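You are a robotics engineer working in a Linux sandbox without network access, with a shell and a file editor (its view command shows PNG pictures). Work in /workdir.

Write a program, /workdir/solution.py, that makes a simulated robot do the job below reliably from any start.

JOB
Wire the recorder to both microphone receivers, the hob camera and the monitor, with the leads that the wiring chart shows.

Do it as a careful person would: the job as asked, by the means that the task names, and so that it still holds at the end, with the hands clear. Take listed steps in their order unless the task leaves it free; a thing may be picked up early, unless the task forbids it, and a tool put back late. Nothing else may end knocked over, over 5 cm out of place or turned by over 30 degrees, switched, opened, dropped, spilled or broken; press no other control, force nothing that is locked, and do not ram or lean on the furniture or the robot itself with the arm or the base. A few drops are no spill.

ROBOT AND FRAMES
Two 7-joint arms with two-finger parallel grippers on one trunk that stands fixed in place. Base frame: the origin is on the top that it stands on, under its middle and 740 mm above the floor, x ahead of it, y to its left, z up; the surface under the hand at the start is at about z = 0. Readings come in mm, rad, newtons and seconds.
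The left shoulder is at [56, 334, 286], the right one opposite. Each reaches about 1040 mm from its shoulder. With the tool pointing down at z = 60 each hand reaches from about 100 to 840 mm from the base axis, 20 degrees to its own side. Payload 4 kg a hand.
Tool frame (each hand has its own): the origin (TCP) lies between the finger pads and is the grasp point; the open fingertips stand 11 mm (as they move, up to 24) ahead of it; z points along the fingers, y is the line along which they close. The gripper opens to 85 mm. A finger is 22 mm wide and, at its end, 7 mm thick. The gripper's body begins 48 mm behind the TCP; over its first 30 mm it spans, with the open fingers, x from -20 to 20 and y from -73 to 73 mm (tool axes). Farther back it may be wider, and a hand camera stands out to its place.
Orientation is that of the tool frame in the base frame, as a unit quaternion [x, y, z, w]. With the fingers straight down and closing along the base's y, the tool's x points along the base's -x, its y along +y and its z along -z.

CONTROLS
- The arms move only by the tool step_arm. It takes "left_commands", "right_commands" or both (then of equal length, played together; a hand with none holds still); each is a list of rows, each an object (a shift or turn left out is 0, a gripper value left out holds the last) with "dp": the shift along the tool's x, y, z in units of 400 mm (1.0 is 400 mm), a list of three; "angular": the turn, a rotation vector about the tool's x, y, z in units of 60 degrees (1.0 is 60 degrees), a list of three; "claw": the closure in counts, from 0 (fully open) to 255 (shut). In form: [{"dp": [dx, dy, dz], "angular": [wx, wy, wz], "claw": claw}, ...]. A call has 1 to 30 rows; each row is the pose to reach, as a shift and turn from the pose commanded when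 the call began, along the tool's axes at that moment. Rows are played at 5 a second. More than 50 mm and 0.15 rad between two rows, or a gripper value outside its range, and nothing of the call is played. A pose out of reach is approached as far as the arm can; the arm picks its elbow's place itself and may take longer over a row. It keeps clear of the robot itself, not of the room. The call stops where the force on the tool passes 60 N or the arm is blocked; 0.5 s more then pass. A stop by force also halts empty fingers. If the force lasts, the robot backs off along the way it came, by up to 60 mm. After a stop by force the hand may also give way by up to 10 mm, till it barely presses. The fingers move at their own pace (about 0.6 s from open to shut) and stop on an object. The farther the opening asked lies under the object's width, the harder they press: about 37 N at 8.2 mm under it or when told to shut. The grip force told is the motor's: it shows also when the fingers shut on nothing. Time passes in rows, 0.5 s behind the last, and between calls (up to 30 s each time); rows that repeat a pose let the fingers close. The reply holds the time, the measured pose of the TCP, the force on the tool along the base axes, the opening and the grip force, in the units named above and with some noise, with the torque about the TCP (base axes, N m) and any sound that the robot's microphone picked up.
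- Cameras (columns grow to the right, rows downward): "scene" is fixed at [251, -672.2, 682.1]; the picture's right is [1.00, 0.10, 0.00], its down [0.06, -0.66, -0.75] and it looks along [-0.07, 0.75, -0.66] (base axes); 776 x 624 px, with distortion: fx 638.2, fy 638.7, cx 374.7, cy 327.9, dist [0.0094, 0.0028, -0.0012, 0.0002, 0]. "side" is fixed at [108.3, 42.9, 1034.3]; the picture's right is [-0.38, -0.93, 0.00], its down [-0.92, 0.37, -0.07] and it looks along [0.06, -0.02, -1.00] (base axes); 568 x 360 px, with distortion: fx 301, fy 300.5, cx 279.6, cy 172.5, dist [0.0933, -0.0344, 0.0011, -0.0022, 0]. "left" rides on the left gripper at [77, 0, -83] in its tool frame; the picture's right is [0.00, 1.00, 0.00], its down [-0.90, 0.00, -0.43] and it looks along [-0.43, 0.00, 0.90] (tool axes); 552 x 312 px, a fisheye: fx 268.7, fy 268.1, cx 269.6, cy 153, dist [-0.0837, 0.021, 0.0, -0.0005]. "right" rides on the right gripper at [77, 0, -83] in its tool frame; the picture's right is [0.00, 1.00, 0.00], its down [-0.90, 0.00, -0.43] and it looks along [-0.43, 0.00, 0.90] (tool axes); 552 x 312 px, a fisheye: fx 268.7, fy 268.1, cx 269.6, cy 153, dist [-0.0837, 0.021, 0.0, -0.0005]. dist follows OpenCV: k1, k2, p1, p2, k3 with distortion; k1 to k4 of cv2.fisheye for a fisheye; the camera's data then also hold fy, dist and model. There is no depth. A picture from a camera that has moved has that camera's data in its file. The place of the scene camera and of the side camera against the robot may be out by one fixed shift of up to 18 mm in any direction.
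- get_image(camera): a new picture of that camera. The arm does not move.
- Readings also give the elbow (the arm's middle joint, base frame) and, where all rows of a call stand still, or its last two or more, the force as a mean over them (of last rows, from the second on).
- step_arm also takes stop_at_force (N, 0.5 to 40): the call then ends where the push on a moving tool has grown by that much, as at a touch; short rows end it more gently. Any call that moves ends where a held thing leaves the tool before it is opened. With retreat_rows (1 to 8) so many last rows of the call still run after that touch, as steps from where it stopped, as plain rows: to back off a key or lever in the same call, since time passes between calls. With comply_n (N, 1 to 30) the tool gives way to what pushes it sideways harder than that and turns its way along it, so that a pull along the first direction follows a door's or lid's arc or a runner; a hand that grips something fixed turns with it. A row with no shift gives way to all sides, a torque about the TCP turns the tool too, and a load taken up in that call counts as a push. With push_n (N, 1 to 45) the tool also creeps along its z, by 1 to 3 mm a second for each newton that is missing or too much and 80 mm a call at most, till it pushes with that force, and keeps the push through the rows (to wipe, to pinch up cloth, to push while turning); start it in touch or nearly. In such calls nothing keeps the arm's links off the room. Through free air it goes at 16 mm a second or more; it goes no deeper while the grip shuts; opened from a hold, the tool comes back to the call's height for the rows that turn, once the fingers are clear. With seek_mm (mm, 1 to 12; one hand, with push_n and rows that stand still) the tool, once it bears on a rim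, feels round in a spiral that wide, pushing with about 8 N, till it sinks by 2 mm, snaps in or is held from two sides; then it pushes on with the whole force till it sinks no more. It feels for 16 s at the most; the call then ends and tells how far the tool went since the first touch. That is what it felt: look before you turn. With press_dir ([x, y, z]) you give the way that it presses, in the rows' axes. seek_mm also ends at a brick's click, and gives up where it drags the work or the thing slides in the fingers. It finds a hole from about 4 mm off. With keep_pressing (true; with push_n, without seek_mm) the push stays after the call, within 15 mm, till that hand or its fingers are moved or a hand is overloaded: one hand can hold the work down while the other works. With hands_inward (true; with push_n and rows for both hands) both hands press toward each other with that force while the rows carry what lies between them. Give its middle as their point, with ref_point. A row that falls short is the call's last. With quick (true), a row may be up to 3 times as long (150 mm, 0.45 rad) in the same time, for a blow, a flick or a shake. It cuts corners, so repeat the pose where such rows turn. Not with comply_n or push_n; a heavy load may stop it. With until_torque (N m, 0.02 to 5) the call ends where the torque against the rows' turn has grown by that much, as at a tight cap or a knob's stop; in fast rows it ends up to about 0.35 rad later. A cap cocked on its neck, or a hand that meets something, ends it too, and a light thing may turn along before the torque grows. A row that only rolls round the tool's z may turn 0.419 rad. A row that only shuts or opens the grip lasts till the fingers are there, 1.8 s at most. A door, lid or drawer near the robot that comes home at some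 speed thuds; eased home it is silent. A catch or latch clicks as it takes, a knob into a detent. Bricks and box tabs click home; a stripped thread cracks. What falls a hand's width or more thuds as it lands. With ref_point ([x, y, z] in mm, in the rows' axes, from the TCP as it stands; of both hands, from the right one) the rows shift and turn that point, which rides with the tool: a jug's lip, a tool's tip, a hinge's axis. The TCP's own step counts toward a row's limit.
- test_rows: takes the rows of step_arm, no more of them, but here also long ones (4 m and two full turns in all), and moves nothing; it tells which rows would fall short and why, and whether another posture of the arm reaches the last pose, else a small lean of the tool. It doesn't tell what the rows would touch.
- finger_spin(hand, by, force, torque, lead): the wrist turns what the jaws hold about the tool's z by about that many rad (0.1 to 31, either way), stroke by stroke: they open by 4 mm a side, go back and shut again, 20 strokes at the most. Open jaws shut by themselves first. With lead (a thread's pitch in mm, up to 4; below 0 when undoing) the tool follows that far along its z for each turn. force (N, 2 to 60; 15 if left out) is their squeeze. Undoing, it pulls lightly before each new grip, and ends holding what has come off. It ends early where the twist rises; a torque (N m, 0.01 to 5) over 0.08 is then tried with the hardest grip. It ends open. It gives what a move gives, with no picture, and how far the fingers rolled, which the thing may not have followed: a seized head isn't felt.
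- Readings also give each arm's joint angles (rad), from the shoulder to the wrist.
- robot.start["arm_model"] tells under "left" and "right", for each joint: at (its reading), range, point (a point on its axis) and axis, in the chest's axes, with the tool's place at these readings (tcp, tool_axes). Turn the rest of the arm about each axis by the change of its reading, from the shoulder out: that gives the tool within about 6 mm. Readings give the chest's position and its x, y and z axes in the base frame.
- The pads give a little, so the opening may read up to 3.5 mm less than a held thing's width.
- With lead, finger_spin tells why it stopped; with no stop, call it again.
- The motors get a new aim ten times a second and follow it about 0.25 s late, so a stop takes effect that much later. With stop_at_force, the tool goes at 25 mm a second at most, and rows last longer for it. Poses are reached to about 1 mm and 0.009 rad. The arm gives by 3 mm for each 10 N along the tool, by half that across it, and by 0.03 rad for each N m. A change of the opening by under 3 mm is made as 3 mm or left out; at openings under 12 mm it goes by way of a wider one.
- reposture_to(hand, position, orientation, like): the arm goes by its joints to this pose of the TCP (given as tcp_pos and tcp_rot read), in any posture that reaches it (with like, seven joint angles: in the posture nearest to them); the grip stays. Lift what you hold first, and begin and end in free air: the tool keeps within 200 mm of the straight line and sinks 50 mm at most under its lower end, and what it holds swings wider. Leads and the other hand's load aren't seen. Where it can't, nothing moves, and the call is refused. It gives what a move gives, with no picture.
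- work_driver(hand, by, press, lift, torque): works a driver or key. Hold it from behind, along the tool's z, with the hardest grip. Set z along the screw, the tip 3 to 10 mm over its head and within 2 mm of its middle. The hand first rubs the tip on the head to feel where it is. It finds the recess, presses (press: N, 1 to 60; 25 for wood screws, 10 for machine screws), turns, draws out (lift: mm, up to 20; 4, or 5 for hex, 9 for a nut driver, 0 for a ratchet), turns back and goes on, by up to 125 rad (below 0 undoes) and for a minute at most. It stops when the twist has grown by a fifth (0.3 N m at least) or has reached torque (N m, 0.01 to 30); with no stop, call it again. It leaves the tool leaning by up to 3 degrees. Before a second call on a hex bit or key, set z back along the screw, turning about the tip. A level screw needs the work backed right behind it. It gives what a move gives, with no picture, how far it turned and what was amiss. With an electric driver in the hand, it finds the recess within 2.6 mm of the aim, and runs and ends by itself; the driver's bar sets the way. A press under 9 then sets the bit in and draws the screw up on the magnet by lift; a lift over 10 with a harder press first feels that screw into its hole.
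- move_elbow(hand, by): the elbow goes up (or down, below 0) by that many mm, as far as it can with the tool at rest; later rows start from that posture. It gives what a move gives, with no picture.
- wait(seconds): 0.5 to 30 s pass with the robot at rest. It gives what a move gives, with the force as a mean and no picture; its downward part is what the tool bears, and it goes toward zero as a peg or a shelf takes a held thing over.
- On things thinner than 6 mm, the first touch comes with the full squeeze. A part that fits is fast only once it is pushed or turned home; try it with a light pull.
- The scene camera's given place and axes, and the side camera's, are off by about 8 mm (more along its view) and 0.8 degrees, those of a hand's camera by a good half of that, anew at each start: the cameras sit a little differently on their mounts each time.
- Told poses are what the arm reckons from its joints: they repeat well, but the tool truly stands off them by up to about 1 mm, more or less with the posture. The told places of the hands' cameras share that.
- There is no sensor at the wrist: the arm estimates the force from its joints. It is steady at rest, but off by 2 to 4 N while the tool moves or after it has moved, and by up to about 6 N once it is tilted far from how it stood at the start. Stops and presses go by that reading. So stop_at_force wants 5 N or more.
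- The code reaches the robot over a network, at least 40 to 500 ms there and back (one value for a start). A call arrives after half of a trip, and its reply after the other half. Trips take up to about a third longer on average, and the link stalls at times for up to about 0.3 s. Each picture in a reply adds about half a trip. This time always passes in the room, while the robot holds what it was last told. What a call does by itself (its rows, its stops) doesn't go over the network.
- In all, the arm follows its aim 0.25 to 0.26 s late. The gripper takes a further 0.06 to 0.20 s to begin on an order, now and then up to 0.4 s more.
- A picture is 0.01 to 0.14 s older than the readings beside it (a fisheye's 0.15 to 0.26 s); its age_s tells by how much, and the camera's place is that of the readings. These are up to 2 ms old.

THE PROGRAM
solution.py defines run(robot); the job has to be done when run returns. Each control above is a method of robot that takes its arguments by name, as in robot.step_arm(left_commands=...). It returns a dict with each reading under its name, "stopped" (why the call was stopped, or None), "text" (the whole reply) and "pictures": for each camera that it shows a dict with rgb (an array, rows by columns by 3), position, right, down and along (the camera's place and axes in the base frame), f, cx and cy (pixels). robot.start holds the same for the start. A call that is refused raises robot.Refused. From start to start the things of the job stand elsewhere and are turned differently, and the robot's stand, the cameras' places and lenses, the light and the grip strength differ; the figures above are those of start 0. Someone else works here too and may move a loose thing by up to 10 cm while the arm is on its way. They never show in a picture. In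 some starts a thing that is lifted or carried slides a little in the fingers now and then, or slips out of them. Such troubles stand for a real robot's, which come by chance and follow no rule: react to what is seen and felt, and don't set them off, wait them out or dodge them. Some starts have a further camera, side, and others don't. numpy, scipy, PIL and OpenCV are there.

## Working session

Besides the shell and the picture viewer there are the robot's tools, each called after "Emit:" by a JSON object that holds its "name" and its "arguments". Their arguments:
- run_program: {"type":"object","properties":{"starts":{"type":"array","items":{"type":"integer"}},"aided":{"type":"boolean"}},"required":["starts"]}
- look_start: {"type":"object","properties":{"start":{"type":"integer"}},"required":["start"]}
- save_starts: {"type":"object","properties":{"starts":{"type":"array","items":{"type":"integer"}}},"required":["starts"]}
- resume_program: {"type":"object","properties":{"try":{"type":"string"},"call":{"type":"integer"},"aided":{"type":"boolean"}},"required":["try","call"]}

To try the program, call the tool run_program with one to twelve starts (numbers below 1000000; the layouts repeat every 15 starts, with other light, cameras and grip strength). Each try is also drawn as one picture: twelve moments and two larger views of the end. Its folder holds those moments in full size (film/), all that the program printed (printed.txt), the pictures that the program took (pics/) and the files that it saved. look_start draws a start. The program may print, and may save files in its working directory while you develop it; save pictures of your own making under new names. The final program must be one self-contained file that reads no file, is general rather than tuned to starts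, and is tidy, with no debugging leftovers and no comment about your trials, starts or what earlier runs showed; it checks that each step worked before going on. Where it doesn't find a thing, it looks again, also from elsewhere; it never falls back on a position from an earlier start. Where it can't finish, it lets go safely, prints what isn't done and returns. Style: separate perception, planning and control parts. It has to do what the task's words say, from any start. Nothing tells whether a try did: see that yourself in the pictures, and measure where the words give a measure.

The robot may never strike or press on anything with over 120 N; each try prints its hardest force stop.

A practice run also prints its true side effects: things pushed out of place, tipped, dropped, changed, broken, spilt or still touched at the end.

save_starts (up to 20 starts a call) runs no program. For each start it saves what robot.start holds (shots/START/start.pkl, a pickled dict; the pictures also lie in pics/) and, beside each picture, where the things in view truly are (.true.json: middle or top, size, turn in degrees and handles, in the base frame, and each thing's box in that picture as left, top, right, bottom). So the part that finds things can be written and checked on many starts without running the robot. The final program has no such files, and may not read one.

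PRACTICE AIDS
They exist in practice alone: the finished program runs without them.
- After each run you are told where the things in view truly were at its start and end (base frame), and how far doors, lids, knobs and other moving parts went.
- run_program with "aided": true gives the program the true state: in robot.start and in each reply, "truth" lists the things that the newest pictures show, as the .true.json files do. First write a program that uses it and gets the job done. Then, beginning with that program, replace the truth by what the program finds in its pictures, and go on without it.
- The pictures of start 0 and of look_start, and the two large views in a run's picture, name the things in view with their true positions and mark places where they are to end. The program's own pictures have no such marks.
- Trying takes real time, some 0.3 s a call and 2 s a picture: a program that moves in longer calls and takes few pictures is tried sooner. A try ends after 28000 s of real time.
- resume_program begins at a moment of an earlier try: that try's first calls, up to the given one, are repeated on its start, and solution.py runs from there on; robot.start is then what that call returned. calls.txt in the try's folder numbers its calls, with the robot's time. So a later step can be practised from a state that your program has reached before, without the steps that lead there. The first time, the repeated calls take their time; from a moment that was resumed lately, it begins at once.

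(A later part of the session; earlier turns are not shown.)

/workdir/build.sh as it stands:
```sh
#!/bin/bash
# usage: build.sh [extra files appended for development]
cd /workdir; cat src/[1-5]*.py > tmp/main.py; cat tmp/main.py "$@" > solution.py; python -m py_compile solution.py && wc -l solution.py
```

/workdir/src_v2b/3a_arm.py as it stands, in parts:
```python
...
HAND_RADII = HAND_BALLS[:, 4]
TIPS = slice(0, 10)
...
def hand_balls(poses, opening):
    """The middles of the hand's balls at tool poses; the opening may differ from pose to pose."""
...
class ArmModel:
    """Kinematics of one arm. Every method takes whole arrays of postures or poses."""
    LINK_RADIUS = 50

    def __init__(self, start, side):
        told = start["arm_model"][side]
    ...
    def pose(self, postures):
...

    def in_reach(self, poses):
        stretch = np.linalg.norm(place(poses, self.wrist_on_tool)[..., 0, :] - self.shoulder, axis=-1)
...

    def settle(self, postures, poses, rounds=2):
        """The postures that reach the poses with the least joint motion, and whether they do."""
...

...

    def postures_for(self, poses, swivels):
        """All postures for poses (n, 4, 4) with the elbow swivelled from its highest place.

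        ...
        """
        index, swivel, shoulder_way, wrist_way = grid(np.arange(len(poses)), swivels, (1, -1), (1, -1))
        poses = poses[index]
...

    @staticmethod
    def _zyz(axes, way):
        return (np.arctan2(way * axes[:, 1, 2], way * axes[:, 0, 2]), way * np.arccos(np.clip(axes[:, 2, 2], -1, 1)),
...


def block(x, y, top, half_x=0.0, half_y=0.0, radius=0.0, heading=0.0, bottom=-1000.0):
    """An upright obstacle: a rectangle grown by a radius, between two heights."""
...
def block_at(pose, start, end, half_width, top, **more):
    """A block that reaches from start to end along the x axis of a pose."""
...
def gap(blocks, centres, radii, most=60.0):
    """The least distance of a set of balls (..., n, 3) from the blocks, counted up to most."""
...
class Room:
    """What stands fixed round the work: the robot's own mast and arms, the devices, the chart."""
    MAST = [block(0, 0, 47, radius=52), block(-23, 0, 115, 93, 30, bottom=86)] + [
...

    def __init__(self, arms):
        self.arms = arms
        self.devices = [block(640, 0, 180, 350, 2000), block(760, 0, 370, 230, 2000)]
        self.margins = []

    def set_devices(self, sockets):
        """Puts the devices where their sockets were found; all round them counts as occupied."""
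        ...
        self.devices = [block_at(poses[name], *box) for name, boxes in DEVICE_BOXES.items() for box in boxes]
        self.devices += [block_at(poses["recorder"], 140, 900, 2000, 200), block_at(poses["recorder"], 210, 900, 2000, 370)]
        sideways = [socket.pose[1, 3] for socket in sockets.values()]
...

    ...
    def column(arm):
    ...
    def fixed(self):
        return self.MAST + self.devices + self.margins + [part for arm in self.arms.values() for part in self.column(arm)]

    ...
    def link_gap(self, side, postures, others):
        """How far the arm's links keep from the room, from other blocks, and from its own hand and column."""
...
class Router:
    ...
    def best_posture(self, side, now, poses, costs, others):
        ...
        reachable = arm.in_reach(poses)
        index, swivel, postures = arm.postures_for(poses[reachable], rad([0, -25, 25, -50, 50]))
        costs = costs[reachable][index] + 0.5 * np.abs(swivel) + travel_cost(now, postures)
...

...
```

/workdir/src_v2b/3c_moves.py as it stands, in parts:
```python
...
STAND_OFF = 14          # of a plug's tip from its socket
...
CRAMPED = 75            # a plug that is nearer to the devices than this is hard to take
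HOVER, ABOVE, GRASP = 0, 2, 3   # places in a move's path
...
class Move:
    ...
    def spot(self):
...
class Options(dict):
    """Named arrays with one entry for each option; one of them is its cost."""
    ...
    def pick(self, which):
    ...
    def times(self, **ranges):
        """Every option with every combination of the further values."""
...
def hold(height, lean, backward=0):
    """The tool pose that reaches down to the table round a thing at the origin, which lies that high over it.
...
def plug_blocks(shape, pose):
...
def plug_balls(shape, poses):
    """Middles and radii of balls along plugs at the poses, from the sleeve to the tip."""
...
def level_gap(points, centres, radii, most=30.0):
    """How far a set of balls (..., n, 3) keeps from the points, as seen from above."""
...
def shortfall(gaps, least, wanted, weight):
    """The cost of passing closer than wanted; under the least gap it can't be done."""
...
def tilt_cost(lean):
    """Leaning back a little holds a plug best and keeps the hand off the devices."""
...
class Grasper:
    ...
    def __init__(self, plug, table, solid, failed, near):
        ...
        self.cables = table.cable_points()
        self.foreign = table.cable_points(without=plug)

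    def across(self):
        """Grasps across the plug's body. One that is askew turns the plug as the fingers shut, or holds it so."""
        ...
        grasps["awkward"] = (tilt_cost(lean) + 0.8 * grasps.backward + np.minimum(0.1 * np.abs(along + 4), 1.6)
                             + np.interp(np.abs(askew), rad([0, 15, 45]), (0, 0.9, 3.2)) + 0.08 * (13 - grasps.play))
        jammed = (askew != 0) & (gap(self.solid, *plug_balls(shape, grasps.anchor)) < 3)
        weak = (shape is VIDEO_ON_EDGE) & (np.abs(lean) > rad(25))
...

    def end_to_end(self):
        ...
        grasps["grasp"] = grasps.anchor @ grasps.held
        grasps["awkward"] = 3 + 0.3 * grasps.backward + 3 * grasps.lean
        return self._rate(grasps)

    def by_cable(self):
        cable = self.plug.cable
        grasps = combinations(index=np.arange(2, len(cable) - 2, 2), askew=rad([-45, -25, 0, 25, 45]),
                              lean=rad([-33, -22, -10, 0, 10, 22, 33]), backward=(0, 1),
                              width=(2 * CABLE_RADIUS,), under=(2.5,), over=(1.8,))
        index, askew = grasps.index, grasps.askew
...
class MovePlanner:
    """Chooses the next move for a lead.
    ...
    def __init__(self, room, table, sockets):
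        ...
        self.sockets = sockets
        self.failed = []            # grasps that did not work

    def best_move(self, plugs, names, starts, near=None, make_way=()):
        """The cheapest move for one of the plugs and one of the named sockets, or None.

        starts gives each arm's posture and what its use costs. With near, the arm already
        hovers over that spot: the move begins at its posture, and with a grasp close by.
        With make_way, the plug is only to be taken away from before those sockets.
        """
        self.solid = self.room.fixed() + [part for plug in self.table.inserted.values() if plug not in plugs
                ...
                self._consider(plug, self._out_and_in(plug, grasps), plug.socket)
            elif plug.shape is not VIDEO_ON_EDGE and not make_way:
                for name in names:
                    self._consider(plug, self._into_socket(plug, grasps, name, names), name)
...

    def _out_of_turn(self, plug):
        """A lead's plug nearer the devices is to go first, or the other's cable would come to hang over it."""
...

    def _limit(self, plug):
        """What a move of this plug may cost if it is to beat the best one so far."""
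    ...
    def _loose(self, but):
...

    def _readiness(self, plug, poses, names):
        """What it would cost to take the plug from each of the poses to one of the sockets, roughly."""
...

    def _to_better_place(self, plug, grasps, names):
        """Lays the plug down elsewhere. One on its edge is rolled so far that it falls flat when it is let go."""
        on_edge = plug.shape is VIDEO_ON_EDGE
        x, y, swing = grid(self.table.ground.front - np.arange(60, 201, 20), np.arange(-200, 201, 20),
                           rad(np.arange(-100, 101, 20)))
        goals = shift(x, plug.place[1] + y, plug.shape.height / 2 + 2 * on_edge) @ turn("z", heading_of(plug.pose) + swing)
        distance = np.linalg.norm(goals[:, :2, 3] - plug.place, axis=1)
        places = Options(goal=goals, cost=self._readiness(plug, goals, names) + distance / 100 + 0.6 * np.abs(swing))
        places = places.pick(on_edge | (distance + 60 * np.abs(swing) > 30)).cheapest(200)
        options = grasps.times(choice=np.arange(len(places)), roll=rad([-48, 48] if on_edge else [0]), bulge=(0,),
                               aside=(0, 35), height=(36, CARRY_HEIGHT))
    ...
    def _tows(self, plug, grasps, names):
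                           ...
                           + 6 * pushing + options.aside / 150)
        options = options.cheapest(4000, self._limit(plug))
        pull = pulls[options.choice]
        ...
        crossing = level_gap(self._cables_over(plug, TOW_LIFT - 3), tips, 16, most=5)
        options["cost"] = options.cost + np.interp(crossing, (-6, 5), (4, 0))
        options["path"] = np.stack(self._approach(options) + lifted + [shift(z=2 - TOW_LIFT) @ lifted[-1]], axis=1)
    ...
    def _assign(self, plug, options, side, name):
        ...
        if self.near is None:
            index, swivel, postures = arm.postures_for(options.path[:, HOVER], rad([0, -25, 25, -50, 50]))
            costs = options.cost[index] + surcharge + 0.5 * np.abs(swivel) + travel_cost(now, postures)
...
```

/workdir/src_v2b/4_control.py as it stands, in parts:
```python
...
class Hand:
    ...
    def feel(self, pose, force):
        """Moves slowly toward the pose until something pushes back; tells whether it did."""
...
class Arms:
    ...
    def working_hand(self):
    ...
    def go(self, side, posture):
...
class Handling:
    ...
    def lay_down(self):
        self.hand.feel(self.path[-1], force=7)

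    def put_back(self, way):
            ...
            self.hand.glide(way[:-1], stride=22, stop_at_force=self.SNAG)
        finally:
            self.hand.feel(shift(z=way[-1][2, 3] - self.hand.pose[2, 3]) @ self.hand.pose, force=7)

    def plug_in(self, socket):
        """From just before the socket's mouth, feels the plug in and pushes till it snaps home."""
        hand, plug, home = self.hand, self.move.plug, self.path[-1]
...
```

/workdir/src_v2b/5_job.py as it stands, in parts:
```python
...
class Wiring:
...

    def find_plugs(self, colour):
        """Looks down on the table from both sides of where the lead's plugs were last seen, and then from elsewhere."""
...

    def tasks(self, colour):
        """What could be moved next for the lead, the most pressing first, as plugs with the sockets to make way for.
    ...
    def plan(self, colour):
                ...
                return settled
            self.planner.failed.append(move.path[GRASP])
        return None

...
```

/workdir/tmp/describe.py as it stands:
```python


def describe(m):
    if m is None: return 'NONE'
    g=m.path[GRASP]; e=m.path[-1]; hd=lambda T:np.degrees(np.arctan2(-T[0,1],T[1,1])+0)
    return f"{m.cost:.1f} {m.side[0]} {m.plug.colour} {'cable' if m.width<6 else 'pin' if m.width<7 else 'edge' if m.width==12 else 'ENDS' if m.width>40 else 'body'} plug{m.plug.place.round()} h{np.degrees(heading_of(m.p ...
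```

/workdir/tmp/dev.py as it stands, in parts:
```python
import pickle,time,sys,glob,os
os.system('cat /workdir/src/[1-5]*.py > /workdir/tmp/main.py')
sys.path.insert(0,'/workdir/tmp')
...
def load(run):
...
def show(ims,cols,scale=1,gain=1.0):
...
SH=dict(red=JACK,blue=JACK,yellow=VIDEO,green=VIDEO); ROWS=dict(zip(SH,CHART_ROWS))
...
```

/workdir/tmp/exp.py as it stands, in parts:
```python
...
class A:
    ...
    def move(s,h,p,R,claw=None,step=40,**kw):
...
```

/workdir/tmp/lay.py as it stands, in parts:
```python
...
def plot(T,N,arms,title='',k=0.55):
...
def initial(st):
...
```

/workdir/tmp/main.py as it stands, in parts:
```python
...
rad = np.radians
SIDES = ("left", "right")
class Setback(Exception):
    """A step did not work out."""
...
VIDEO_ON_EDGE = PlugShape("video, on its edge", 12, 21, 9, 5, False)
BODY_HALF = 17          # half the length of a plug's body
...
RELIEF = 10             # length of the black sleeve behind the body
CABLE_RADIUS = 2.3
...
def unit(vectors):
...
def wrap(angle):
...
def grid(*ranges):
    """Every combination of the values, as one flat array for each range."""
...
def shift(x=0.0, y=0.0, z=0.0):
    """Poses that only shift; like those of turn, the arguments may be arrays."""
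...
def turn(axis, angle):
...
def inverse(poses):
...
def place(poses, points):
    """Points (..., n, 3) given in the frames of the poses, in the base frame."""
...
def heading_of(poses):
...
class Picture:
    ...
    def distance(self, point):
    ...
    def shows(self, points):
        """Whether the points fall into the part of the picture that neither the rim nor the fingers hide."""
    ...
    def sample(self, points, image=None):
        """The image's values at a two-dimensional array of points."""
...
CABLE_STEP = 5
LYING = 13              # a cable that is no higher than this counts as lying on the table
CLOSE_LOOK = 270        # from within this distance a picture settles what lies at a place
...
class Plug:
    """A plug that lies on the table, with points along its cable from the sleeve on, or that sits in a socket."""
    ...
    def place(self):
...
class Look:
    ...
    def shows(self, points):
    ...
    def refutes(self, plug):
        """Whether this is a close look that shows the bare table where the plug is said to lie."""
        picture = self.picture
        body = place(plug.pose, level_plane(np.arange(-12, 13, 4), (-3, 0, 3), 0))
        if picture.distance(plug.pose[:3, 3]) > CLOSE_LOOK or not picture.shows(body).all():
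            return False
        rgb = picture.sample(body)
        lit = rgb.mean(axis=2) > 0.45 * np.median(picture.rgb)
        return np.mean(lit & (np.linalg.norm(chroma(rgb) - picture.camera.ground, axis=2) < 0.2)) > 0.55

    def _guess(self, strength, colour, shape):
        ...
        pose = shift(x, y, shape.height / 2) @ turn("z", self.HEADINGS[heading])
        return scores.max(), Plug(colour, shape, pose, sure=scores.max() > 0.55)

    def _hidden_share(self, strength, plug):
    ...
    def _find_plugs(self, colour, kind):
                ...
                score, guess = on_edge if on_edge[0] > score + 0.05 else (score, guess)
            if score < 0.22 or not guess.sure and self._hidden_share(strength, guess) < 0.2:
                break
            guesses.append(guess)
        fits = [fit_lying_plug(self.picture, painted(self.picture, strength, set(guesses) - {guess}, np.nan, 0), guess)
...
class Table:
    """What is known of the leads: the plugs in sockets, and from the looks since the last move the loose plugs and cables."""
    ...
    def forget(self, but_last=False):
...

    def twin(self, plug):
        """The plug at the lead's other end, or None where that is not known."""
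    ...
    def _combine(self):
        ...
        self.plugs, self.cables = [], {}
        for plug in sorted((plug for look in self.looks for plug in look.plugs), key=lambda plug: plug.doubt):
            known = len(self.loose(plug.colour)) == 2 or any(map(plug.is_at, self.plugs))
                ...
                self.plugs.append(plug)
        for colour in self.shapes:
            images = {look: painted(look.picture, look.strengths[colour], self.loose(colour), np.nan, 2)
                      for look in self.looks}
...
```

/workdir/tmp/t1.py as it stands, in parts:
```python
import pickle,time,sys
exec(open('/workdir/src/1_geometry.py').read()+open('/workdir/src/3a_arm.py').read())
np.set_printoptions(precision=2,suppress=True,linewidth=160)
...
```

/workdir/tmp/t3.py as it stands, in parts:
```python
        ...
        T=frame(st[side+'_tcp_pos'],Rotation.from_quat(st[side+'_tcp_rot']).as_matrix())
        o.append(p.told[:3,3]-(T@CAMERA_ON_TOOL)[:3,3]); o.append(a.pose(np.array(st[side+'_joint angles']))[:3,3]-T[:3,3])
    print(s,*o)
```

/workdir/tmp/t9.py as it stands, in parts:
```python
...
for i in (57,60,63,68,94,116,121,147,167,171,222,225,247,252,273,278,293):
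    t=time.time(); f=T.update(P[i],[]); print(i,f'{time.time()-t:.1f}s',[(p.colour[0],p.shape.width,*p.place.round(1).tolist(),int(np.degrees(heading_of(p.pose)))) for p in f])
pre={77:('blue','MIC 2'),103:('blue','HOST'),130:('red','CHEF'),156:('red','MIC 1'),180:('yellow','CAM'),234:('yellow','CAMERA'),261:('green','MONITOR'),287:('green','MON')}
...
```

```bash
cd /workdir && python - <<'EOF'
p='src/2b_plugs.py'; s=open(p).read()
s=s.replace('''        return scores.max(), Plug(colour, shape, pose, sure=scores.max() > 0.55)''','''        return scores.max(), Plug(colour, shape, pose)''')
s=s.replace('''            if score < 0.22 or not guess.sure and self._hidden_share(strength, guess) < 0.2:
                break
''','''            hidden = self._hidden_share(strength, guess) if guess else 0
            if score < max(0.55 - hidden, 0.22):
                break
            guess.sure = score > 0.55 - 0.3 * min(hidden, 0.5)
''')
old=s[s.index('        for plug in sorted((plug for look in self.looks'):s.index('        for colour in self.shapes:\n            images')]
new='''        for plug in sorted((plug for look in self.looks for plug in look.plugs), key=lambda plug: (not plug.sure, plug.doubt)):
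            wanted = len(self.loose(plug.colour)) < 2 if plug.sure else self.missing(plug.colour)
            if wanted and not any(map(plug.is_at, self.plugs)) and not any(look.refutes(plug) for look in self.looks):
                self.plugs.append(plug)
'''
s=s.replace(old,new)
s=s.replace('''    def twin(self, plug):''','''    def missing(self, colour):
        """Whether a plug of the lead is neither in a socket nor seen on the table."""
        return sum(plug.colour == colour for plug in [*self.inserted.values(), *self.plugs]) < 2

    def unexplored(self, colour):
        """The place where most of the lead's cable lies that no close look has shown, or None."""
        points = self.cables[colour]
        points = points[points[:, 2] < 2 * LYING]
        for look in self.looks:
            points = points[(look.picture.distance(points) > CLOSE_LOOK) | ~look.picture.shows(points)]
        if len(points) < 20:
            return None
        return points[np.argmax(KDTree(points).query_ball_point(points, 25, return_length=True))]

    def twin(self, plug):''')
s=s.replace('''        """Whether this is a close look that shows the bare table where the plug is said to lie."""''','''        """Whether this is a close look that shows the bare table where the plug is said to lie.

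        Of a plug that is not sure, it is enough that the look finds none there.
        """''')
s=s.replace('''            return False
        rgb = picture.sample(body)''','''            return False
        if not plug.sure:
            return not any(map(plug.is_at, self.plugs))
        rgb = picture.sample(body)''')
open(p,'w').write(s)
EOF
cd tmp; sed -i "s#^os.system('cat /workdir/src/\[1-5\]\*.py > /workdir/tmp/main.py')#os.system(f'cat /workdir/src/[1-5]*.py > /workdir/tmp/m{os.getpid()}.tmp; mv /workdir/tmp/m{os.getpid()}.tmp /workdir/tmp/main.py')#" dev.py; head -3 dev.py
(python t36.py 024_start56:650-770 024_start49:250-450 024_start54:200-450 > o1.txt &  python t36.py 024_start36:60-480 024_start44:200-330  > o2.txt; wait); cat o1.txt o2.txt
```

```text
import pickle,time,sys,glob,os
os.system(f'cat /workdir/src/[1-5]*.py > /workdir/tmp/m{os.getpid()}.tmp; mv /workdir/tmp/m{os.getpid()}.tmp /workdir/tmp/main.py')
sys.path.insert(0,'/workdir/tmp')
start56 656 glimpse y21[110, 140]h73d408 | glimpse g21[110, 140]h80d408
start56 660 glimpse y21[109, 142]h77d397
start56 669 glimpse y21[109, 139]h74d473 | glimpse g21[108, 139]h79d473
start56 680 glimpse g12[111, 140]h79d379
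start56 693 glimpse g21[111, 139]h76d602
start56 698 glimpse y21[108, 146]h79d221
start56 718 glimpse g21[109, 144]h74d396
start56 722 glimpse y21[110, 142]h72d409 | glimpse g21[109, 142]h75d409
start56 726 glimpse g21[109, 145]h74d466
start56 733 glimpse g21[107, 141]h73d474
start56 752 glimpse g21[110, 142]h71d601
024_start56 total 8
start49 263 NEW g21[171, -152]h108d226 | glimpse g21[125, -166]h108d254
start49 341 glimpse g21[125, -169]h94d393
start49 349 glimpse y21[123, -175]h130d413 | glimpse g21[126, -167]h94d414
start49 353 glimpse g21[127, -172]h93d471
start49 370 glimpse y21[125, -167]h91d407 | glimpse g21[125, -167]h95d407
start49 373 glimpse g21[126, -167]h92d388
start49 380 glimpse g21[126, -175]h94d598 | LOST g21[126, -174]h94d598
start49 386 glimpse y21[124, -179]h132d220 | glimpse g21[124, -165]h92d226
start49 411 glimpse y21[122, -174]h129d413
start49 415 NEW g21[125, -167]h93d402
start49 444 glimpse y21[124, -167]h89d191 | glimpse g21[124, -167]h91d191
024_start49 total 32
start54 359 glimpse r15[116, 196]h-147d391
start54 385 glimpse y12[52, -182]h-64d215
start54 424 glimpse g21[223, -23]h106d458
024_start54 total 84
start36 79 glimpse y21[248, 247]h110d515
start36 194 NEW r15[116, 447]h-94d399
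start36 198 NEW r15[117, 445]h-94d389 | glimpse y21[247, 247]h110d509
start36 214 glimpse r15[117, 443]h-95d460
start36 217 NEW r15[116, 446]h-93d388
start36 220 NEW r15[117, 446]h-94d375
start36 236 NEW r15[117, 444]h-94d203 | glimpse b15[114, 453]h112d196
start36 259 NEW r15[118, 442]h-110d390 | glimpse y21[248, 247]h111d509
start36 263 NEW r15[118, 443]h-111d398
start36 267 glimpse r15[118, 440]h-111d463
start36 282 NEW r15[118, 442]h-110d389 | glimpse b15[171, 560]h46d413
start36 285 NEW r15[118, 443]h-111d375
start36 301 NEW r15[118, 443]h-110d398
start36 309 NEW r15[118, 442]h-110d390 | glimpse y21[248, 247]h109d509
start36 321 glimpse r15[118, 440]h-110d462
start36 329 NEW r15[118, 443]h-109d388
start36 332 NEW r15[118, 442]h-111d375
start36 351 NEW r15[118, 443]h-110d394
start36 366 NEW r15[119, 448]h-110d282
start36 388 NEW r15[118, 444]h-109d395
start36 413 glimpse y12[347, 47]h-158d234
start36 421 NEW r15[119, 444]h-111d407
024_start36 total 166
start44 247 glimpse y21[230, -74]h70d410
start44 254 glimpse y21[228, -75]h77d464
start44 265 glimpse y21[231, -73]h68d215
start44 282 glimpse y21[299, -276]h73d256
start44 297 glimpse y21[299, -276]h71d418
start44 305 glimpse y21[303, -280]h82d447
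start44 309 NEW y21[299, -277]h79d428
024_start44 total 46
```

```bash
cd /workdir && python - <<'EOF'
def edit(p, pairs):
    s=open(p).read()
    for a,b in pairs:
        assert s.count(a)==1,(p,a,s.count(a))
        s=s.replace(a,b)
    open(p,'w').write(s)
def between(p,a,b):
    s=open(p).read(); i=s.index(a); return s[i:s.index(b,i)]

p='src/3a_arm.py'
edit(p,[
(between(p,'    def in_reach','    def settle'),'''    def reach_margin(self, poses):
        """How far inside the arm's reach the poses lie; below 0 they are too near or too far."""
        stretch = np.linalg.norm(place(poses, self.wrist_on_tool)[..., 0, :] - self.shoulder, axis=-1)
        length = self.upper_arm + self.forearm
        return np.minimum(stretch - 0.335 * length, 0.99 * length - stretch)

    def in_reach(self, poses):
        return self.reach_margin(poses) > 0

'''),
('''    LINK_RADIUS = 50
''','''    LINK_RADIUS = 50
    SWIVELS = rad([0, -25, 25, -50, 50])
'''),
('def postures_for(self, poses, swivels):','def postures_for(self, poses):'),
('grid(np.arange(len(poses)), swivels,','grid(np.arange(len(poses)), self.SWIVELS,'),
('arm.postures_for(poses[reachable], rad([0, -25, 25, -50, 50]))','arm.postures_for(poses[reachable])'),
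('''the robot's own mast and arms, the devices, the chart."""''','''the robot's own mast and arms, the devices, the chart, the wall."""
    BEHIND = ((140, 200), (210, 370), (390, 2000))      # from how far behind the sockets all is occupied, and how high
    CEILING = [block(0, 0, 2000, 2000, 2000, bottom=1000)]'''),
('''        self.devices = [block(640, 0, 180, 350, 2000), block(760, 0, 370, 230, 2000)]
''','''        self.devices = [block_at(shift(320), depth, 900, 2000, top) for depth, top in ((-30, 180), *self.BEHIND)]
'''),
('''[block_at(poses["recorder"], 140, 900, 2000, 200), block_at(poses["recorder"], 210, 900, 2000, 370)]''',
 '''[block_at(poses["recorder"], depth, 900, 2000, top) for depth, top in self.BEHIND]'''),
('''        return self.MAST + self.devices + self.margins + [part for arm in self.arms.values() for part in self.column(arm)]''',
'''        columns = [part for arm in self.arms.values() for part in self.column(arm)]
        return self.MAST + self.CEILING + self.devices + self.margins + columns'''),
])

p='src/3c_moves.py'
edit(p,[
('arm.postures_for(options.path[:, HOVER], rad([0, -25, 25, -50, 50]))','arm.postures_for(options.path[:, HOVER])'),
('''        self.foreign = table.cable_points(without=plug)
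''','''        self.foreign = table.cable_points(without=plug)
        self.guesswork = 0 if plug.sure else 6
'''),
('''(0, 0.9, 3.2)) + 0.08 * (13 - grasps.play))''','''(0, 0.9, 3.2)) + 0.08 * (13 - grasps.play)
                             + self.guesswork)'''),
('''3 + 0.3 * grasps.backward + 3 * grasps.lean''','''3 + 0.3 * grasps.backward + 3 * grasps.lean + self.guesswork'''),
('''        self.failed = []            # grasps that did not work
''','''        self.failed = []            # grasps that did not work
        self.dead_ends = {colour: [] for colour in table.shapes}    # poses that its plugs had to be moved from
        self.crossed = {}           # for a lead whose ends were laid crosswise: the way from the lower plug
                                    # to the upper one, and whether that was the left one before
'''),
('''        With make_way, the plug is only to be taken away from before those sockets.
''','''        With make_way, the plug is to be taken away from before those sockets, but its lead is not to be finished.
'''),
('''and not make_way:
''','''and (not make_way or len(names) == 2):
'''),
(between(p,'    def _out_of_turn','    def _limit'),'''    def note_failure(self, move):
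        self.failed.append(move.path[GRASP])
        if move.held is not None and not move.socket:
            self.dead_ends[move.plug.colour].append(move.path[-1] @ inverse(move.held))

    def note_shift(self, move, pose):
        """Remembers that the plug was brought elsewhere on the table, by a hand that is now at the pose."""
        plug, twin = move.plug, self._loose_twin(move.plug)
        self.dead_ends[plug.colour].append(plug.pose)
        moved = shift(*(pose - move.path[GRASP])[:2, 3]) @ plug.pose
        if twin and (self._is_upper(plug) or self._crosses(plug, moved)):
            self.crossed[plug.colour] = moved[:2, 3] - twin.place, self._is_left(plug)

    # ---- a lead's two plugs

    def _loose_twin(self, plug):
        twin = self.table.twin(plug)
        return None if twin is None or twin.socket or plug.socket else twin

    def _crosses(self, plug, poses):
        """Whether the plug would lie on or beyond its twin's axis at the poses."""
        twin = self._loose_twin(plug)
        beside = twin.pose[:2, 1] * np.sign((plug.place - twin.place) @ twin.pose[:2, 1])
        return (poses[..., :2, 3] - twin.place) @ beside < 15

    def _is_upper(self, plug):
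        return plug.colour in self.crossed and (plug.place - self._loose_twin(plug).place) @ self.crossed[plug.colour][0] > 0

    def _is_left(self, plug):
        """Whether this is the left one of the two plugs, or was so before they were crossed."""
        if plug.colour in self.crossed:
            return self._is_upper(plug) == self.crossed[plug.colour][1]
        twin = self._loose_twin(plug)
        return (plug.place - twin.place) @ (plug.pose[:2, 1] + twin.pose[:2, 1]) > 0

    def _out_of_turn(self, plug):
        """Of crossed ends the upper is to go first, or it would be lifted along. Otherwise the plug nearer
        the devices is, or the other's cable would come to hang over it."""
        twin = self._loose_twin(plug)
        if twin and plug.colour in self.crossed:
            return 0 if self._is_upper(plug) else 10
        if twin is None or twin.place[0] < plug.place[0] + 10:
            return 0
        return np.interp(self.table.ground.front - twin.place[0], (CRAMPED - 15, CRAMPED + 45), (9, 2))

    def _twist(self, plug, name, names):
        """The left one of two plugs is to go to the left socket, or the lead would come to lie in a curl."""
        if self._loose_twin(plug) is None or len(names) < 2:
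            return 0
        is_left_socket = name == max(names, key=lambda other: self.sockets[other].pose[1, 3])
        return 0 if self._is_left(plug) == is_left_socket else 2.5

    def _entangling(self, plug, poses):
        """The cost of laying the plug beyond its twin, or where that may get to as the lead drags it along."""
        twin = self._loose_twin(plug)
        if twin is None:
            return 0
        body, radii = plug_balls(plug.shape, poses)
        ahead = twin.pose[:3, 0]
        dragged = ((poses[:, :3, 3] - plug.pose[:3, 3]) @ ahead)[:, None, None] * ahead
        least = np.min([gap(plug_blocks(twin.shape, twin.pose), body - share * dragged, radii) for share in (0.5, 1)], axis=0)
        return np.interp(least, (0, 20), (3, 0)) + self._crosses(plug, poses)

    # ---- helpers

'''),
(between(p,'    def _readiness','    def _to_better_place'),'''    def _can_insert(self, side, name, held):
        """Whether the arm has a posture in which it holds a plug so before the socket."""
        arm, socket = self.room.arms[side], self.sockets[name]
        rolls = turn("x", rad([-25, 0, 25] if socket.shape.round else [0]))
        poses = socket.pose @ shift(-BODY_HALF - socket.shape.tip_length - STAND_OFF) @ rolls @ held
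        postures = arm.postures_for(poses[arm.in_reach(poses)])[2]
        return len(postures) > 0 and (self.room.link_gap(side, postures, []) > 15).any()

    def _readiness(self, plug, poses, names):
        """What it would cost to take the plug from each of the poses to one of the sockets, roughly."""
        shape, loose = self.table.shapes[plug.colour], self._loose(but=plug)
        body, radii = plug_balls(shape, poses)
        cheapest = 11 - gap(self.solid, body, radii, most=100) / 30
        for lean in rad([0, 10, 25]):
            held = shift(-4) @ hold(shape.height / 2, lean)
            grasps = poses @ held
            balls = hand_balls(grasps, shape.width + 13)
            cost = (tilt_cost(lean) + shortfall(gap(self.solid, balls, HAND_RADII), 4, 35, 2.5)
                    + shortfall(gap(loose, balls[:, TIPS], HAND_RADII[TIPS]), 2, 25, 2))
            for (side, arm), name in itertools.product(self.room.arms.items(), names):
                if self._can_insert(side, name, held):
                    margin = np.minimum(arm.reach_margin(grasps), arm.reach_margin(shift(z=48) @ grasps @ shift(z=-48)))
                    far = np.linalg.norm(poses[:, :2, 3] - self.sockets[name].pose[:2, 3], axis=1) / 500
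                    cheapest = np.minimum(cheapest, cost + far + np.interp(margin, (-150, 0, 20), (8, 3.5, 0)))
        cover = level_gap(self.table.cable_points(without=plug), body, radii + np.array([3, 14, 8, 0, 0, 0]), most=15)
        return (cheapest + shortfall(gap(self.solid + loose, body, radii), 2, 15, 1)
                + np.interp(cover, (-8, 2, 15), (5, 1.2, 0)) + np.interp(gap(self.lanes, body, radii), (-5, 20), (8, 0))
                + np.interp(poses[:, 0, 3], (20, 50, 90), (20, 4, 0)) + 0.8 * np.maximum(np.abs(heading_of(poses)) - 1.6, 0)
                + self._entangling(plug, poses) + self._retracing(plug, poses))

    def _retracing(self, plug, poses):
        """The cost of laying the plug much as it lies now, or as it has lain to no avail."""
        ends = np.array([plug.pose, *self.dead_ends[plug.colour]])
        apart = np.hypot(np.linalg.norm(poses[:, None, :2, 3] - ends[:, :2, 3], axis=2),
                         50 * wrap(heading_of(poses)[:, None] - heading_of(ends)))
        return np.interp(apart, (15, 55), (2.5, 0)).sum(axis=1)

'''),
('''        """Lays the plug down elsewhere. One on its edge is rolled so far that it falls flat when it is let go."""
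        on_edge = plug.shape is VIDEO_ON_EDGE
''','''        """Lays the plug down elsewhere.

        One on its edge is rolled so far that it falls flat when it is let go, and best
        with its lead stretched out, as a cable in tight bends would stand it up again.
        """
        on_edge, twin = plug.shape is VIDEO_ON_EDGE, self.table.twin(plug)
'''),
('''        places = places.pick(on_edge | (distance + 60 * np.abs(swing) > 30)).cheapest(200)
''','''        if on_edge and twin and twin.socket:
            places["cost"] = places.cost + np.maximum(330 - np.linalg.norm(goals[:, :2, 3] - twin.place, axis=1), 0) / 60
        places = places.cheapest(200)
'''),
(between(p,'    @staticmethod\n    def _towed','        options = options.cheapest(4000'),'''    def _rate_pulls(self, plug, index, pulls, names):
        """What each of the pulls at a point of the plug's cable is worth, by where and past what it brings the plug.

        A short piece of cable is stiff enough to take the plug along sideways or to push it; a long one only draws it.
        """
        back, length = unit(plug.cable[index] - plug.place), index * CABLE_STEP + BODY_HALF + RELIEF
        drawn = np.maximum(pulls @ back, 0)[:, None]
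        moved = np.maximum(drawn - 20, 0) * back + np.interp(length, (80, 130, 190), (0.95, 0.8, 0.4)) * (pulls - drawn * back)
        passed = shift(*(moved.T[..., None] * np.linspace(0, 1, 7))) @ plug.pose
        gaps = gap(self.solid + self._loose(but=plug), *plug_balls(plug.shape, passed), most=3)
        return (self._readiness(plug, passed[:, -1], names) + np.interp(gaps[:, 0] - gaps.min(axis=1), (0, 8), (0, 4))
                + np.linalg.norm(pulls - moved, axis=1) / 40 + np.maximum(-unit(pulls) @ back, 0) * length / 30)

    def _tows(self, plug, grasps, names):
        grasps = grasps.cheapest(None)
        grasps = grasps.pick(np.array([np.sum(grasps.index[:k] == index) < 5 for k, index in enumerate(grasps.index)]))
        length, angle = grid((50, 75, 100, 135, 170), rad(np.arange(0, 360, 15)))
        pulls = length[:, None] * np.column_stack([np.cos(angle), np.sin(angle)])
        indices, of_grasp = np.unique(grasps.index, return_inverse=True)
        rating = np.array([self._rate_pulls(plug, index, pulls, names) for index in indices])
        options = Options(grasps, row=of_grasp).times(choice=np.arange(len(pulls)), aside=(0, 35), release=(36,))
        options["cost"] = (self.DETOUR + options.cost + rating[options.row, options.choice] + length[options.choice] / 150
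                           + options.aside / 150)
'''),
('np.interp(crossing, (-6, 5), (4, 0))','np.interp(crossing, (-6, 5), (2.5, 0))'),
('''index=np.arange(2, len(cable) - 2, 2), askew''','''index=np.arange(2, len(cable) - 2, 3), askew'''),
('''width=(2 * CABLE_RADIUS,), under=(2.5,), over=(1.8,))''','''width=(2 * CABLE_RADIUS,), under=(2.5,), over=(0.6,))'''),
])

edit('src/4_control.py',[
('''        self.hand.feel(self.path[-1], force=7)
''','''        if self.hand.feel(self.path[-1], force=7) and self.hand.pose[2, 3] > self.path[-1][2, 3] + 6:
            raise Setback("something lies in the place that was to be free")
'''),
])
p='src/5_job.py'
edit(p,[
(between(p,'    def find_plugs','    def tasks'),'''    def _look_down(self, x, y, distance):
        picture = self.arms.look(*views((x, y, 0), 0, 0, distance))
        if picture:
            self.table.add(picture)

    def find_plugs(self, colour):
        """Looks down from both sides of where the lead's plugs were last seen, then from elsewhere, then along its cable."""
        table = self.table
        y = table.last_seen.get(colour, np.mean([self.sockets[name].pose[1, 3] for name in self.leads[colour]]))
        way = 1 if self.arms.working_hand.pose[1, 3] < y else -1
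        spots = ((130, -100), (130, 100), (130, -260), (130, 260), (210, 0), (60, 0), (130, -450), (130, 450))
        for number, (before, beside) in enumerate(spots):
            well_seen = all(plug.sure and table.baseline(plug) > 110 for plug in table.loose(colour))
            if not table.missing(colour) and (well_seen or number > 3):
                break
            self._look_down(table.ground.front - before, y + way * beside, 400)
        for _ in range(4):
            if table.missing(colour) and (spot := table.unexplored(colour)) is not None:
                self._look_down(*spot[:2], 220)
        return table.loose(colour)

'''),
('''            self.planner.failed.append(move.path[GRASP])
            if handling.holding:''','''            self.planner.note_failure(move)
            if handling.holding:'''),
('''        finally:
            self.table.forget()
''','''        finally:
            if handling.taken and not touched:
                self.planner.note_shift(move, handling.hand.pose)
            self.table.forget()
'''),
])
EOF
cd tmp; cat > t4.py <<'EOF'
# offline planner test on the first overviews of each layout
import sys; A=sys.argv[1:]
from lay import *
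exec(open('describe.py').read())
for st in map(int,A):
    T,N,arms,start=initial(st); R=Room(arms); R.set_devices(N)
    M=MovePlanner(R,T,N); print('start',st,len(T.plugs))
    for c in SH:
        t=time.time(); m=M.best_move(T.loose(c),ROWS[c],{s:(np.array(start[s+'_joint angles']),0) for s in SIDES})
        print(f' {time.time()-t:.1f}s',[int(g.place[0]) for g in T.loose(c)],describe(m).replace('. ',' ').replace('.]',']'))
EOF
(python t4.py 0 1 2 3 4 5 6 7 > o1.txt 2>&1 & python t4.py 8 9 10 11 12 13 14 > o2.txt 2>&1; wait); cat o1.txt o2.txt | awk '$3+0>0 || 1' | grep -E "start|cable|ENDS|NONE|-> \[|rror|File|line"
```

```text
start 0 8
start 1 8
start 2 8
start 3 8
start 4 8
 3.5s [130, 84] 6.8 l red body plug[131   3] h-78 spot[129   9] hand-63 tilt-20 open35 -> [180  41] h-78
start 5 6
 0.0s [] NONE
start 6 8
 2.6s [241, 287] 11.2 r blue pin plug[287 396] h-108 spot[281 372] hand-123 tilt-30 open26 -> [221 459] h-88
 0.9s [246, 291] 10.1 r yellow ENDS plug[291 268] h112 spot[277 269] hand14 tilt12 open55 -> [201 134] h-6
start 7 8
 1.0s [255, 303] 9.6 l yellow ENDS plug[304  14] h109 spot[289  15] hand11 tilt6 open55 -> [204 -60] h-9
start 8 8
start 9 8
 2.0s [259, 309] 10.0 l yellow ENDS plug[ 309 -161] h89 spot[ 296 -155] hand-9 tilt12 open55 -> [ 141 -134] h-9
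start 10 8
 1.7s [237, 280] 8.7 r blue body plug[281  83] h-118 spot[284  88] hand-148 tilt-20 open45 -> [261  23] h-18
start 11 8
start 12 8
 1.0s [300, 254] 9.6 l yellow ENDS plug[ 300 -109] h110 spot[ 285 -108] hand12 tilt6 open55 -> [ 203 -183] h-8
start 13 8
 2.7s [261, 215] 8.5 l yellow ENDS plug[261 -38] h105 spot[246 -36] hand7 tilt6 open55 -> [251  18] h-53
start 14 8
 1.9s [243, 290] 9.3 l yellow ENDS plug[ 291 -133] h80 spot[ 278 -125] hand-18 tilt6 open55 -> [ 164 -104] h-18
```

```bash
cd /workdir/tmp && cat > t37.py <<'EOF'
# plan from recorded pictures: t37.py run:n,n,n:colour ...
import sys; A=sys.argv[1:]
from lay import *
import importlib
exec(open('describe.py').read())
ims=[]
for a in A:
    r,ns,c=a.split(':')
    sys.argv=['t20',r]; import t20; importlib.reload(t20)
    N,P=t20.N,t20.P; start=load(r)[0][2]; arms={s:ArmModel(start,s) for s in SIDES}; R=Room(arms); R.set_devices(N)
    ns=[min(P,key=lambda k:abs(k-int(n))) for n in ns.split(',')]
    T=Table(N,SH); T.inserted=t20.seated_at(ns[0])
    for n in ns: T.add(P[n])
    M=MovePlanner(R,T,N); t=time.time(); rd=P[ns[-1]].reading
    m=M.best_move(T.loose(c),[n for n in ROWS[c] if n not in T.inserted],{s:(np.array(rd[s+'_joint angles']),0) for s in SIDES})
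    print(a,f' {time.time()-t:.1f}s',[(g.place.round().tolist(),g.sure,len(g.cable)) for g in T.loose(c)],'\n   ',describe(m).replace('. ',' ').replace('.]',']'))
    im=plot(T,N,arms,a)
    if m:
        y0=N['CAM'].pose[1,3]+500; k=.55; pts=place(m.path[GRASP:],[[0,0,FINGERTIP]])[:,0]
        cv2.polylines(im,[np.int32(np.c_[(y0-pts[:,1])*k,(380-pts[:,0])*k])],False,(255,0,255),1)
    ims.append(im)
show(ims,3,1,1)
EOF
python t37.py 024_start56:718,722,726,733:green 024_start49:411,415,432,444:green 024_start36:259,263:red 024_start56:423,431,435,440:red 024_start56:101,106,110,120:blue 024_start56:589,593,603,609:yellow 024_start49:305,309,326:green 024_start49:143,147,153:red 024_start44:92,96,103:blue
```

```text
024_start56:718,722,726,733:green  6.4s [([109.0, 145.0], np.False_, 60)] 
    7.7 r green cable plug[109 145] h74 spot[86 60] hand-98 tilt10 open20 -> [151  27] h-98
024_start49:411,415,432,444:green  2.5s [([126.0, -171.0], np.True_, 60)] 
    7.7 l green cable plug[ 126 -171] h91 spot[ 125 -229] hand-93 tilt10 open20 -> [ 190 -188] h-93
024_start36:259,263:red  2.7s [([118.0, 443.0], np.True_, 60)] 
    10.4 l red pin plug[118 443] h-111 spot[105 407] hand-111 tilt40 open19 -> [178 620] h-91
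024_start56:423,431,435,440:red  4.4s [([88.0, 467.0], np.True_, 60), ([117.0, 444.0], np.True_, 60)] 
    8.3 l red pin plug[117 444] h-84 spot[121 406] hand-84 tilt40 open19 -> [201 481] h-84
024_start56:101,106,110,120:blue  1.5s [([237.0, 424.0], np.True_, 28)] 
    6.4 r blue body plug[237 424] h-57 spot[233 429] hand-57 tilt-20 open28 -> [261 324] h-17
024_start56:589,593,603,609:yellow  2.6s [([185.0, 129.0], np.True_, 47)] 
    7.8 r yellow body plug[185 129] h56 spot[186 131] hand11 tilt10 open63 -> [238 147] h56
024_start49:305,309,326:green  5.2s [([149.0, -174.0], np.True_, 49), ([126.0, -167.0], np.True_, 31)] 
    7.4 l green ENDS plug[ 149 -174] h83 spot[ 164 -170] hand1 tilt-6 open55 -> [ 216 -190] h1
024_start49:143,147,153:red  2.8s [([129.0, 4.0], np.True_, 60), ([83.0, -6.0], np.True_, 60)] 
    6.6 r red body plug[129   4] h-79 spot[127   7] hand-94 tilt30 open35 -> MIC 1 h0
024_start44:92,96,103:blue  0.9s [([293.0, -34.0], np.True_, 60)] 
    14.9 r blue cable plug[293 -34] h-105 spot[252 184] hand-23 tilt0 open29 -> [156 158] h-23
```

View /workdir/tmp/v.png

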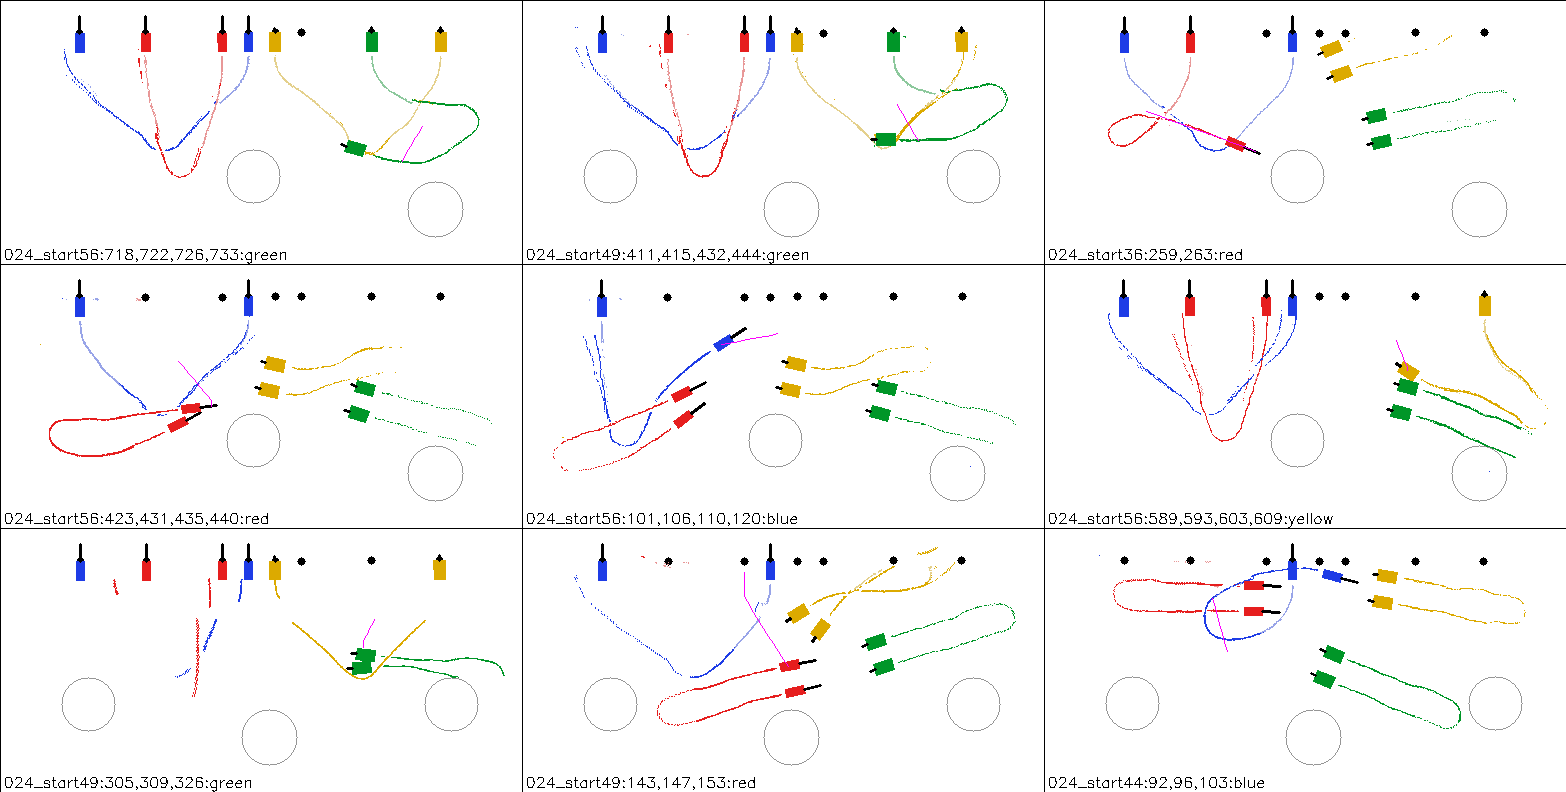

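```bash
cd /workdir/runs && grep -A4 -h -- "-> .* pin " 02[1-4]*/debug.txt | cut -c1-170 | head -40; echo; grep -h -- "  -> " 02[34]*/debug.txt | grep -E "body.* -> \[" | cut -c1-150 | head -50
```

```text
[163]   -> 6.6 l red pin plug[144. 199.] h-86 spot[146. 173.] hand-86 tilt-30 open19 -> [182. 122.] h-86
[177] plan 2.7 r red body plug[178. 158.] h-79 spot[178. 162.] hand-79 tilt5 open28 -> MIC 1 h0
[189]   -> 0.7 r red body plug[179. 157.] h-78 spot[178. 161.] hand-78 tilt5 open28 -> MIC 1 h0
[198]    in hand 1.543452602500622
[199]    touch [-24.2   0.6   0.7]
--
[128]   -> 6.2 r red pin plug[133.   0.] h-67 spot[145. -29.] hand-67 tilt5 open14 -> [191. -27.] h-67
[142] plan 1.0 r red body plug[181.   1.] h-67 spot[180.   4.] hand-67 tilt10 open28 -> MIC 1 h0
[146]   -> 0.9 r red body plug[181.  -0.] h-67 spot[179.   3.] hand-67 tilt10 open28 -> CHEF h0
[155]    in hand -0.24844245924924735
[156]    touch [-20.2   0.9  -1. ]
--
[226]   -> 6.3 r red pin plug[ 99. 177.] h-106 spot[ 91. 148.] hand-106 tilt0 open19 -> [170. 168.] h-106
[230]    height 0.8
[232]    width 6.0
[250] plan 2.7 r red body plug[172. 188.] h-85 spot[172. 192.] hand-85 tilt0 open28 -> MIC 1 h-0
[258]   -> 1.0 r red body plug[172. 189.] h-84 spot[172. 193.] hand-84 tilt0 open28 -> MIC 1 h-0
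--
[69]   -> 7.0 l blue pin plug[281.  84.] h-118 spot[267.  57.] hand62 tilt10 open19 -> [195. -10.] h82
[73]    height 1.0
[75]    width 6.5
[88] plan 7.2 l blue body plug[241. 105.] h-109 spot[241. 105.] hand71 tilt20 open28 -> [160.  57.] h91
[93]   -> 7.5 l blue body plug[242. 111.] h-110 spot[241. 108.] hand70 tilt30 open28 -> [194.  97.] h70

[377]   -> 8.1 r green body plug[ 173. -127.] h107 spot[ 175. -133.] hand107 tilt-40 open34 -> [178. -18.] h87
[190]   -> 7.4 r yellow body plug[263. -39.] h105 spot[267. -48.] hand-60 tilt30 open41 -> [179.  43.] h-95
[453]   -> 7.3 l yellow body plug[190. 122.] h140 spot[181. 131.] hand125 tilt20 open41 -> [218. 147.] h100
[524]   -> 6.6 l yellow body plug[203. 144.] h140 spot[203. 144.] hand-40 tilt-20 open34 -> [223. 137.] h-60
[955]   -> 7.0 r yellow body plug[111.  21.] h177 spot[109.  22.] hand-3 tilt-30 open34 -> [147.  18.] h-23
[363]   -> 7.4 r green body plug[105. -18.] h68 spot[ 98. -25.] hand38 tilt-30 open52 -> [160. -76.] h68
[133]   -> 6.2 l blue body plug[186. 210.] h-67 spot[187. 207.] hand-67 tilt-30 open28 -> [226. 176.] h-67
[68]   -> 7.0 l yellow body plug[265.  16.] h124 spot[267.  12.] hand-41 tilt10 open41 -> [199. -65.] h-96
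[196]   -> 7.3 l red body plug[ 80. 444.] h-85 spot[ 81. 441.] hand-85 tilt40 open28 -> [117. 596.] h-85
[121]   -> 6.5 l blue body plug[188. 461.] h-71 spot[189. 459.] hand-71 tilt30 open28 -> [216. 530.] h-71
[215]   -> 7.6 l red body plug[ 94. 438.] h-84 spot[ 94. 435.] hand-84 tilt40 open28 -> [118. 590.] h-84
[415]   -> 7.6 l green body plug[172. 313.] h57 spot[166. 303.] hand57 tilt-40 open34 -> [221. 216.] h57
[93]   -> 7.5 l blue body plug[242. 111.] h-110 spot[241. 108.] hand70 tilt30 open28 -> [194.  97.] h70
[120]   -> 5.6 r blue body plug[238. 424.] h-56 spot[234. 429.] hand-56 tilt-20 open28 -> [220. 363.] h-56
[157]   -> 5.1 r blue body plug[219. 365.] h-60 spot[217. 369.] hand-60 tilt-10 open28 -> [239. 365.] h-40
[189]   -> 5.2 r blue body plug[240. 366.] h-53 spot[237. 369.] hand-53 tilt-10 open28 -> [219. 366.] h-73
[219]   -> 5.4 r blue body plug[218. 365.] h-73 spot[217. 369.] hand-73 tilt-10 open28 -> [239. 365.] h-33
[250]   -> 5.2 r blue body plug[240. 366.] h-52 spot[237. 369.] hand-52 tilt-10 open28 -> [219. 366.] h-72
[280]   -> 5.3 r blue body plug[219. 366.] h-72 spot[218. 370.] hand-72 tilt-10 open28 -> [239. 366.] h-32
[313]   -> 5.2 r blue body plug[239. 366.] h-51 spot[237. 369.] hand-51 tilt-10 open28 -> [219. 366.] h-71
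[342]   -> 5.3 r blue body plug[219. 365.] h-72 spot[218. 370.] hand-72 tilt-10 open28 -> [239. 366.] h-32
[374]   -> 4.9 r blue body plug[240. 364.] h-51 spot[237. 368.] hand-51 tilt-10 open28 -> [259. 345.] h-31
```

```bash
cd /workdir && ./build.sh tmp/describe.py tmp/recorder.py
```

```text
2284 solution.py
```

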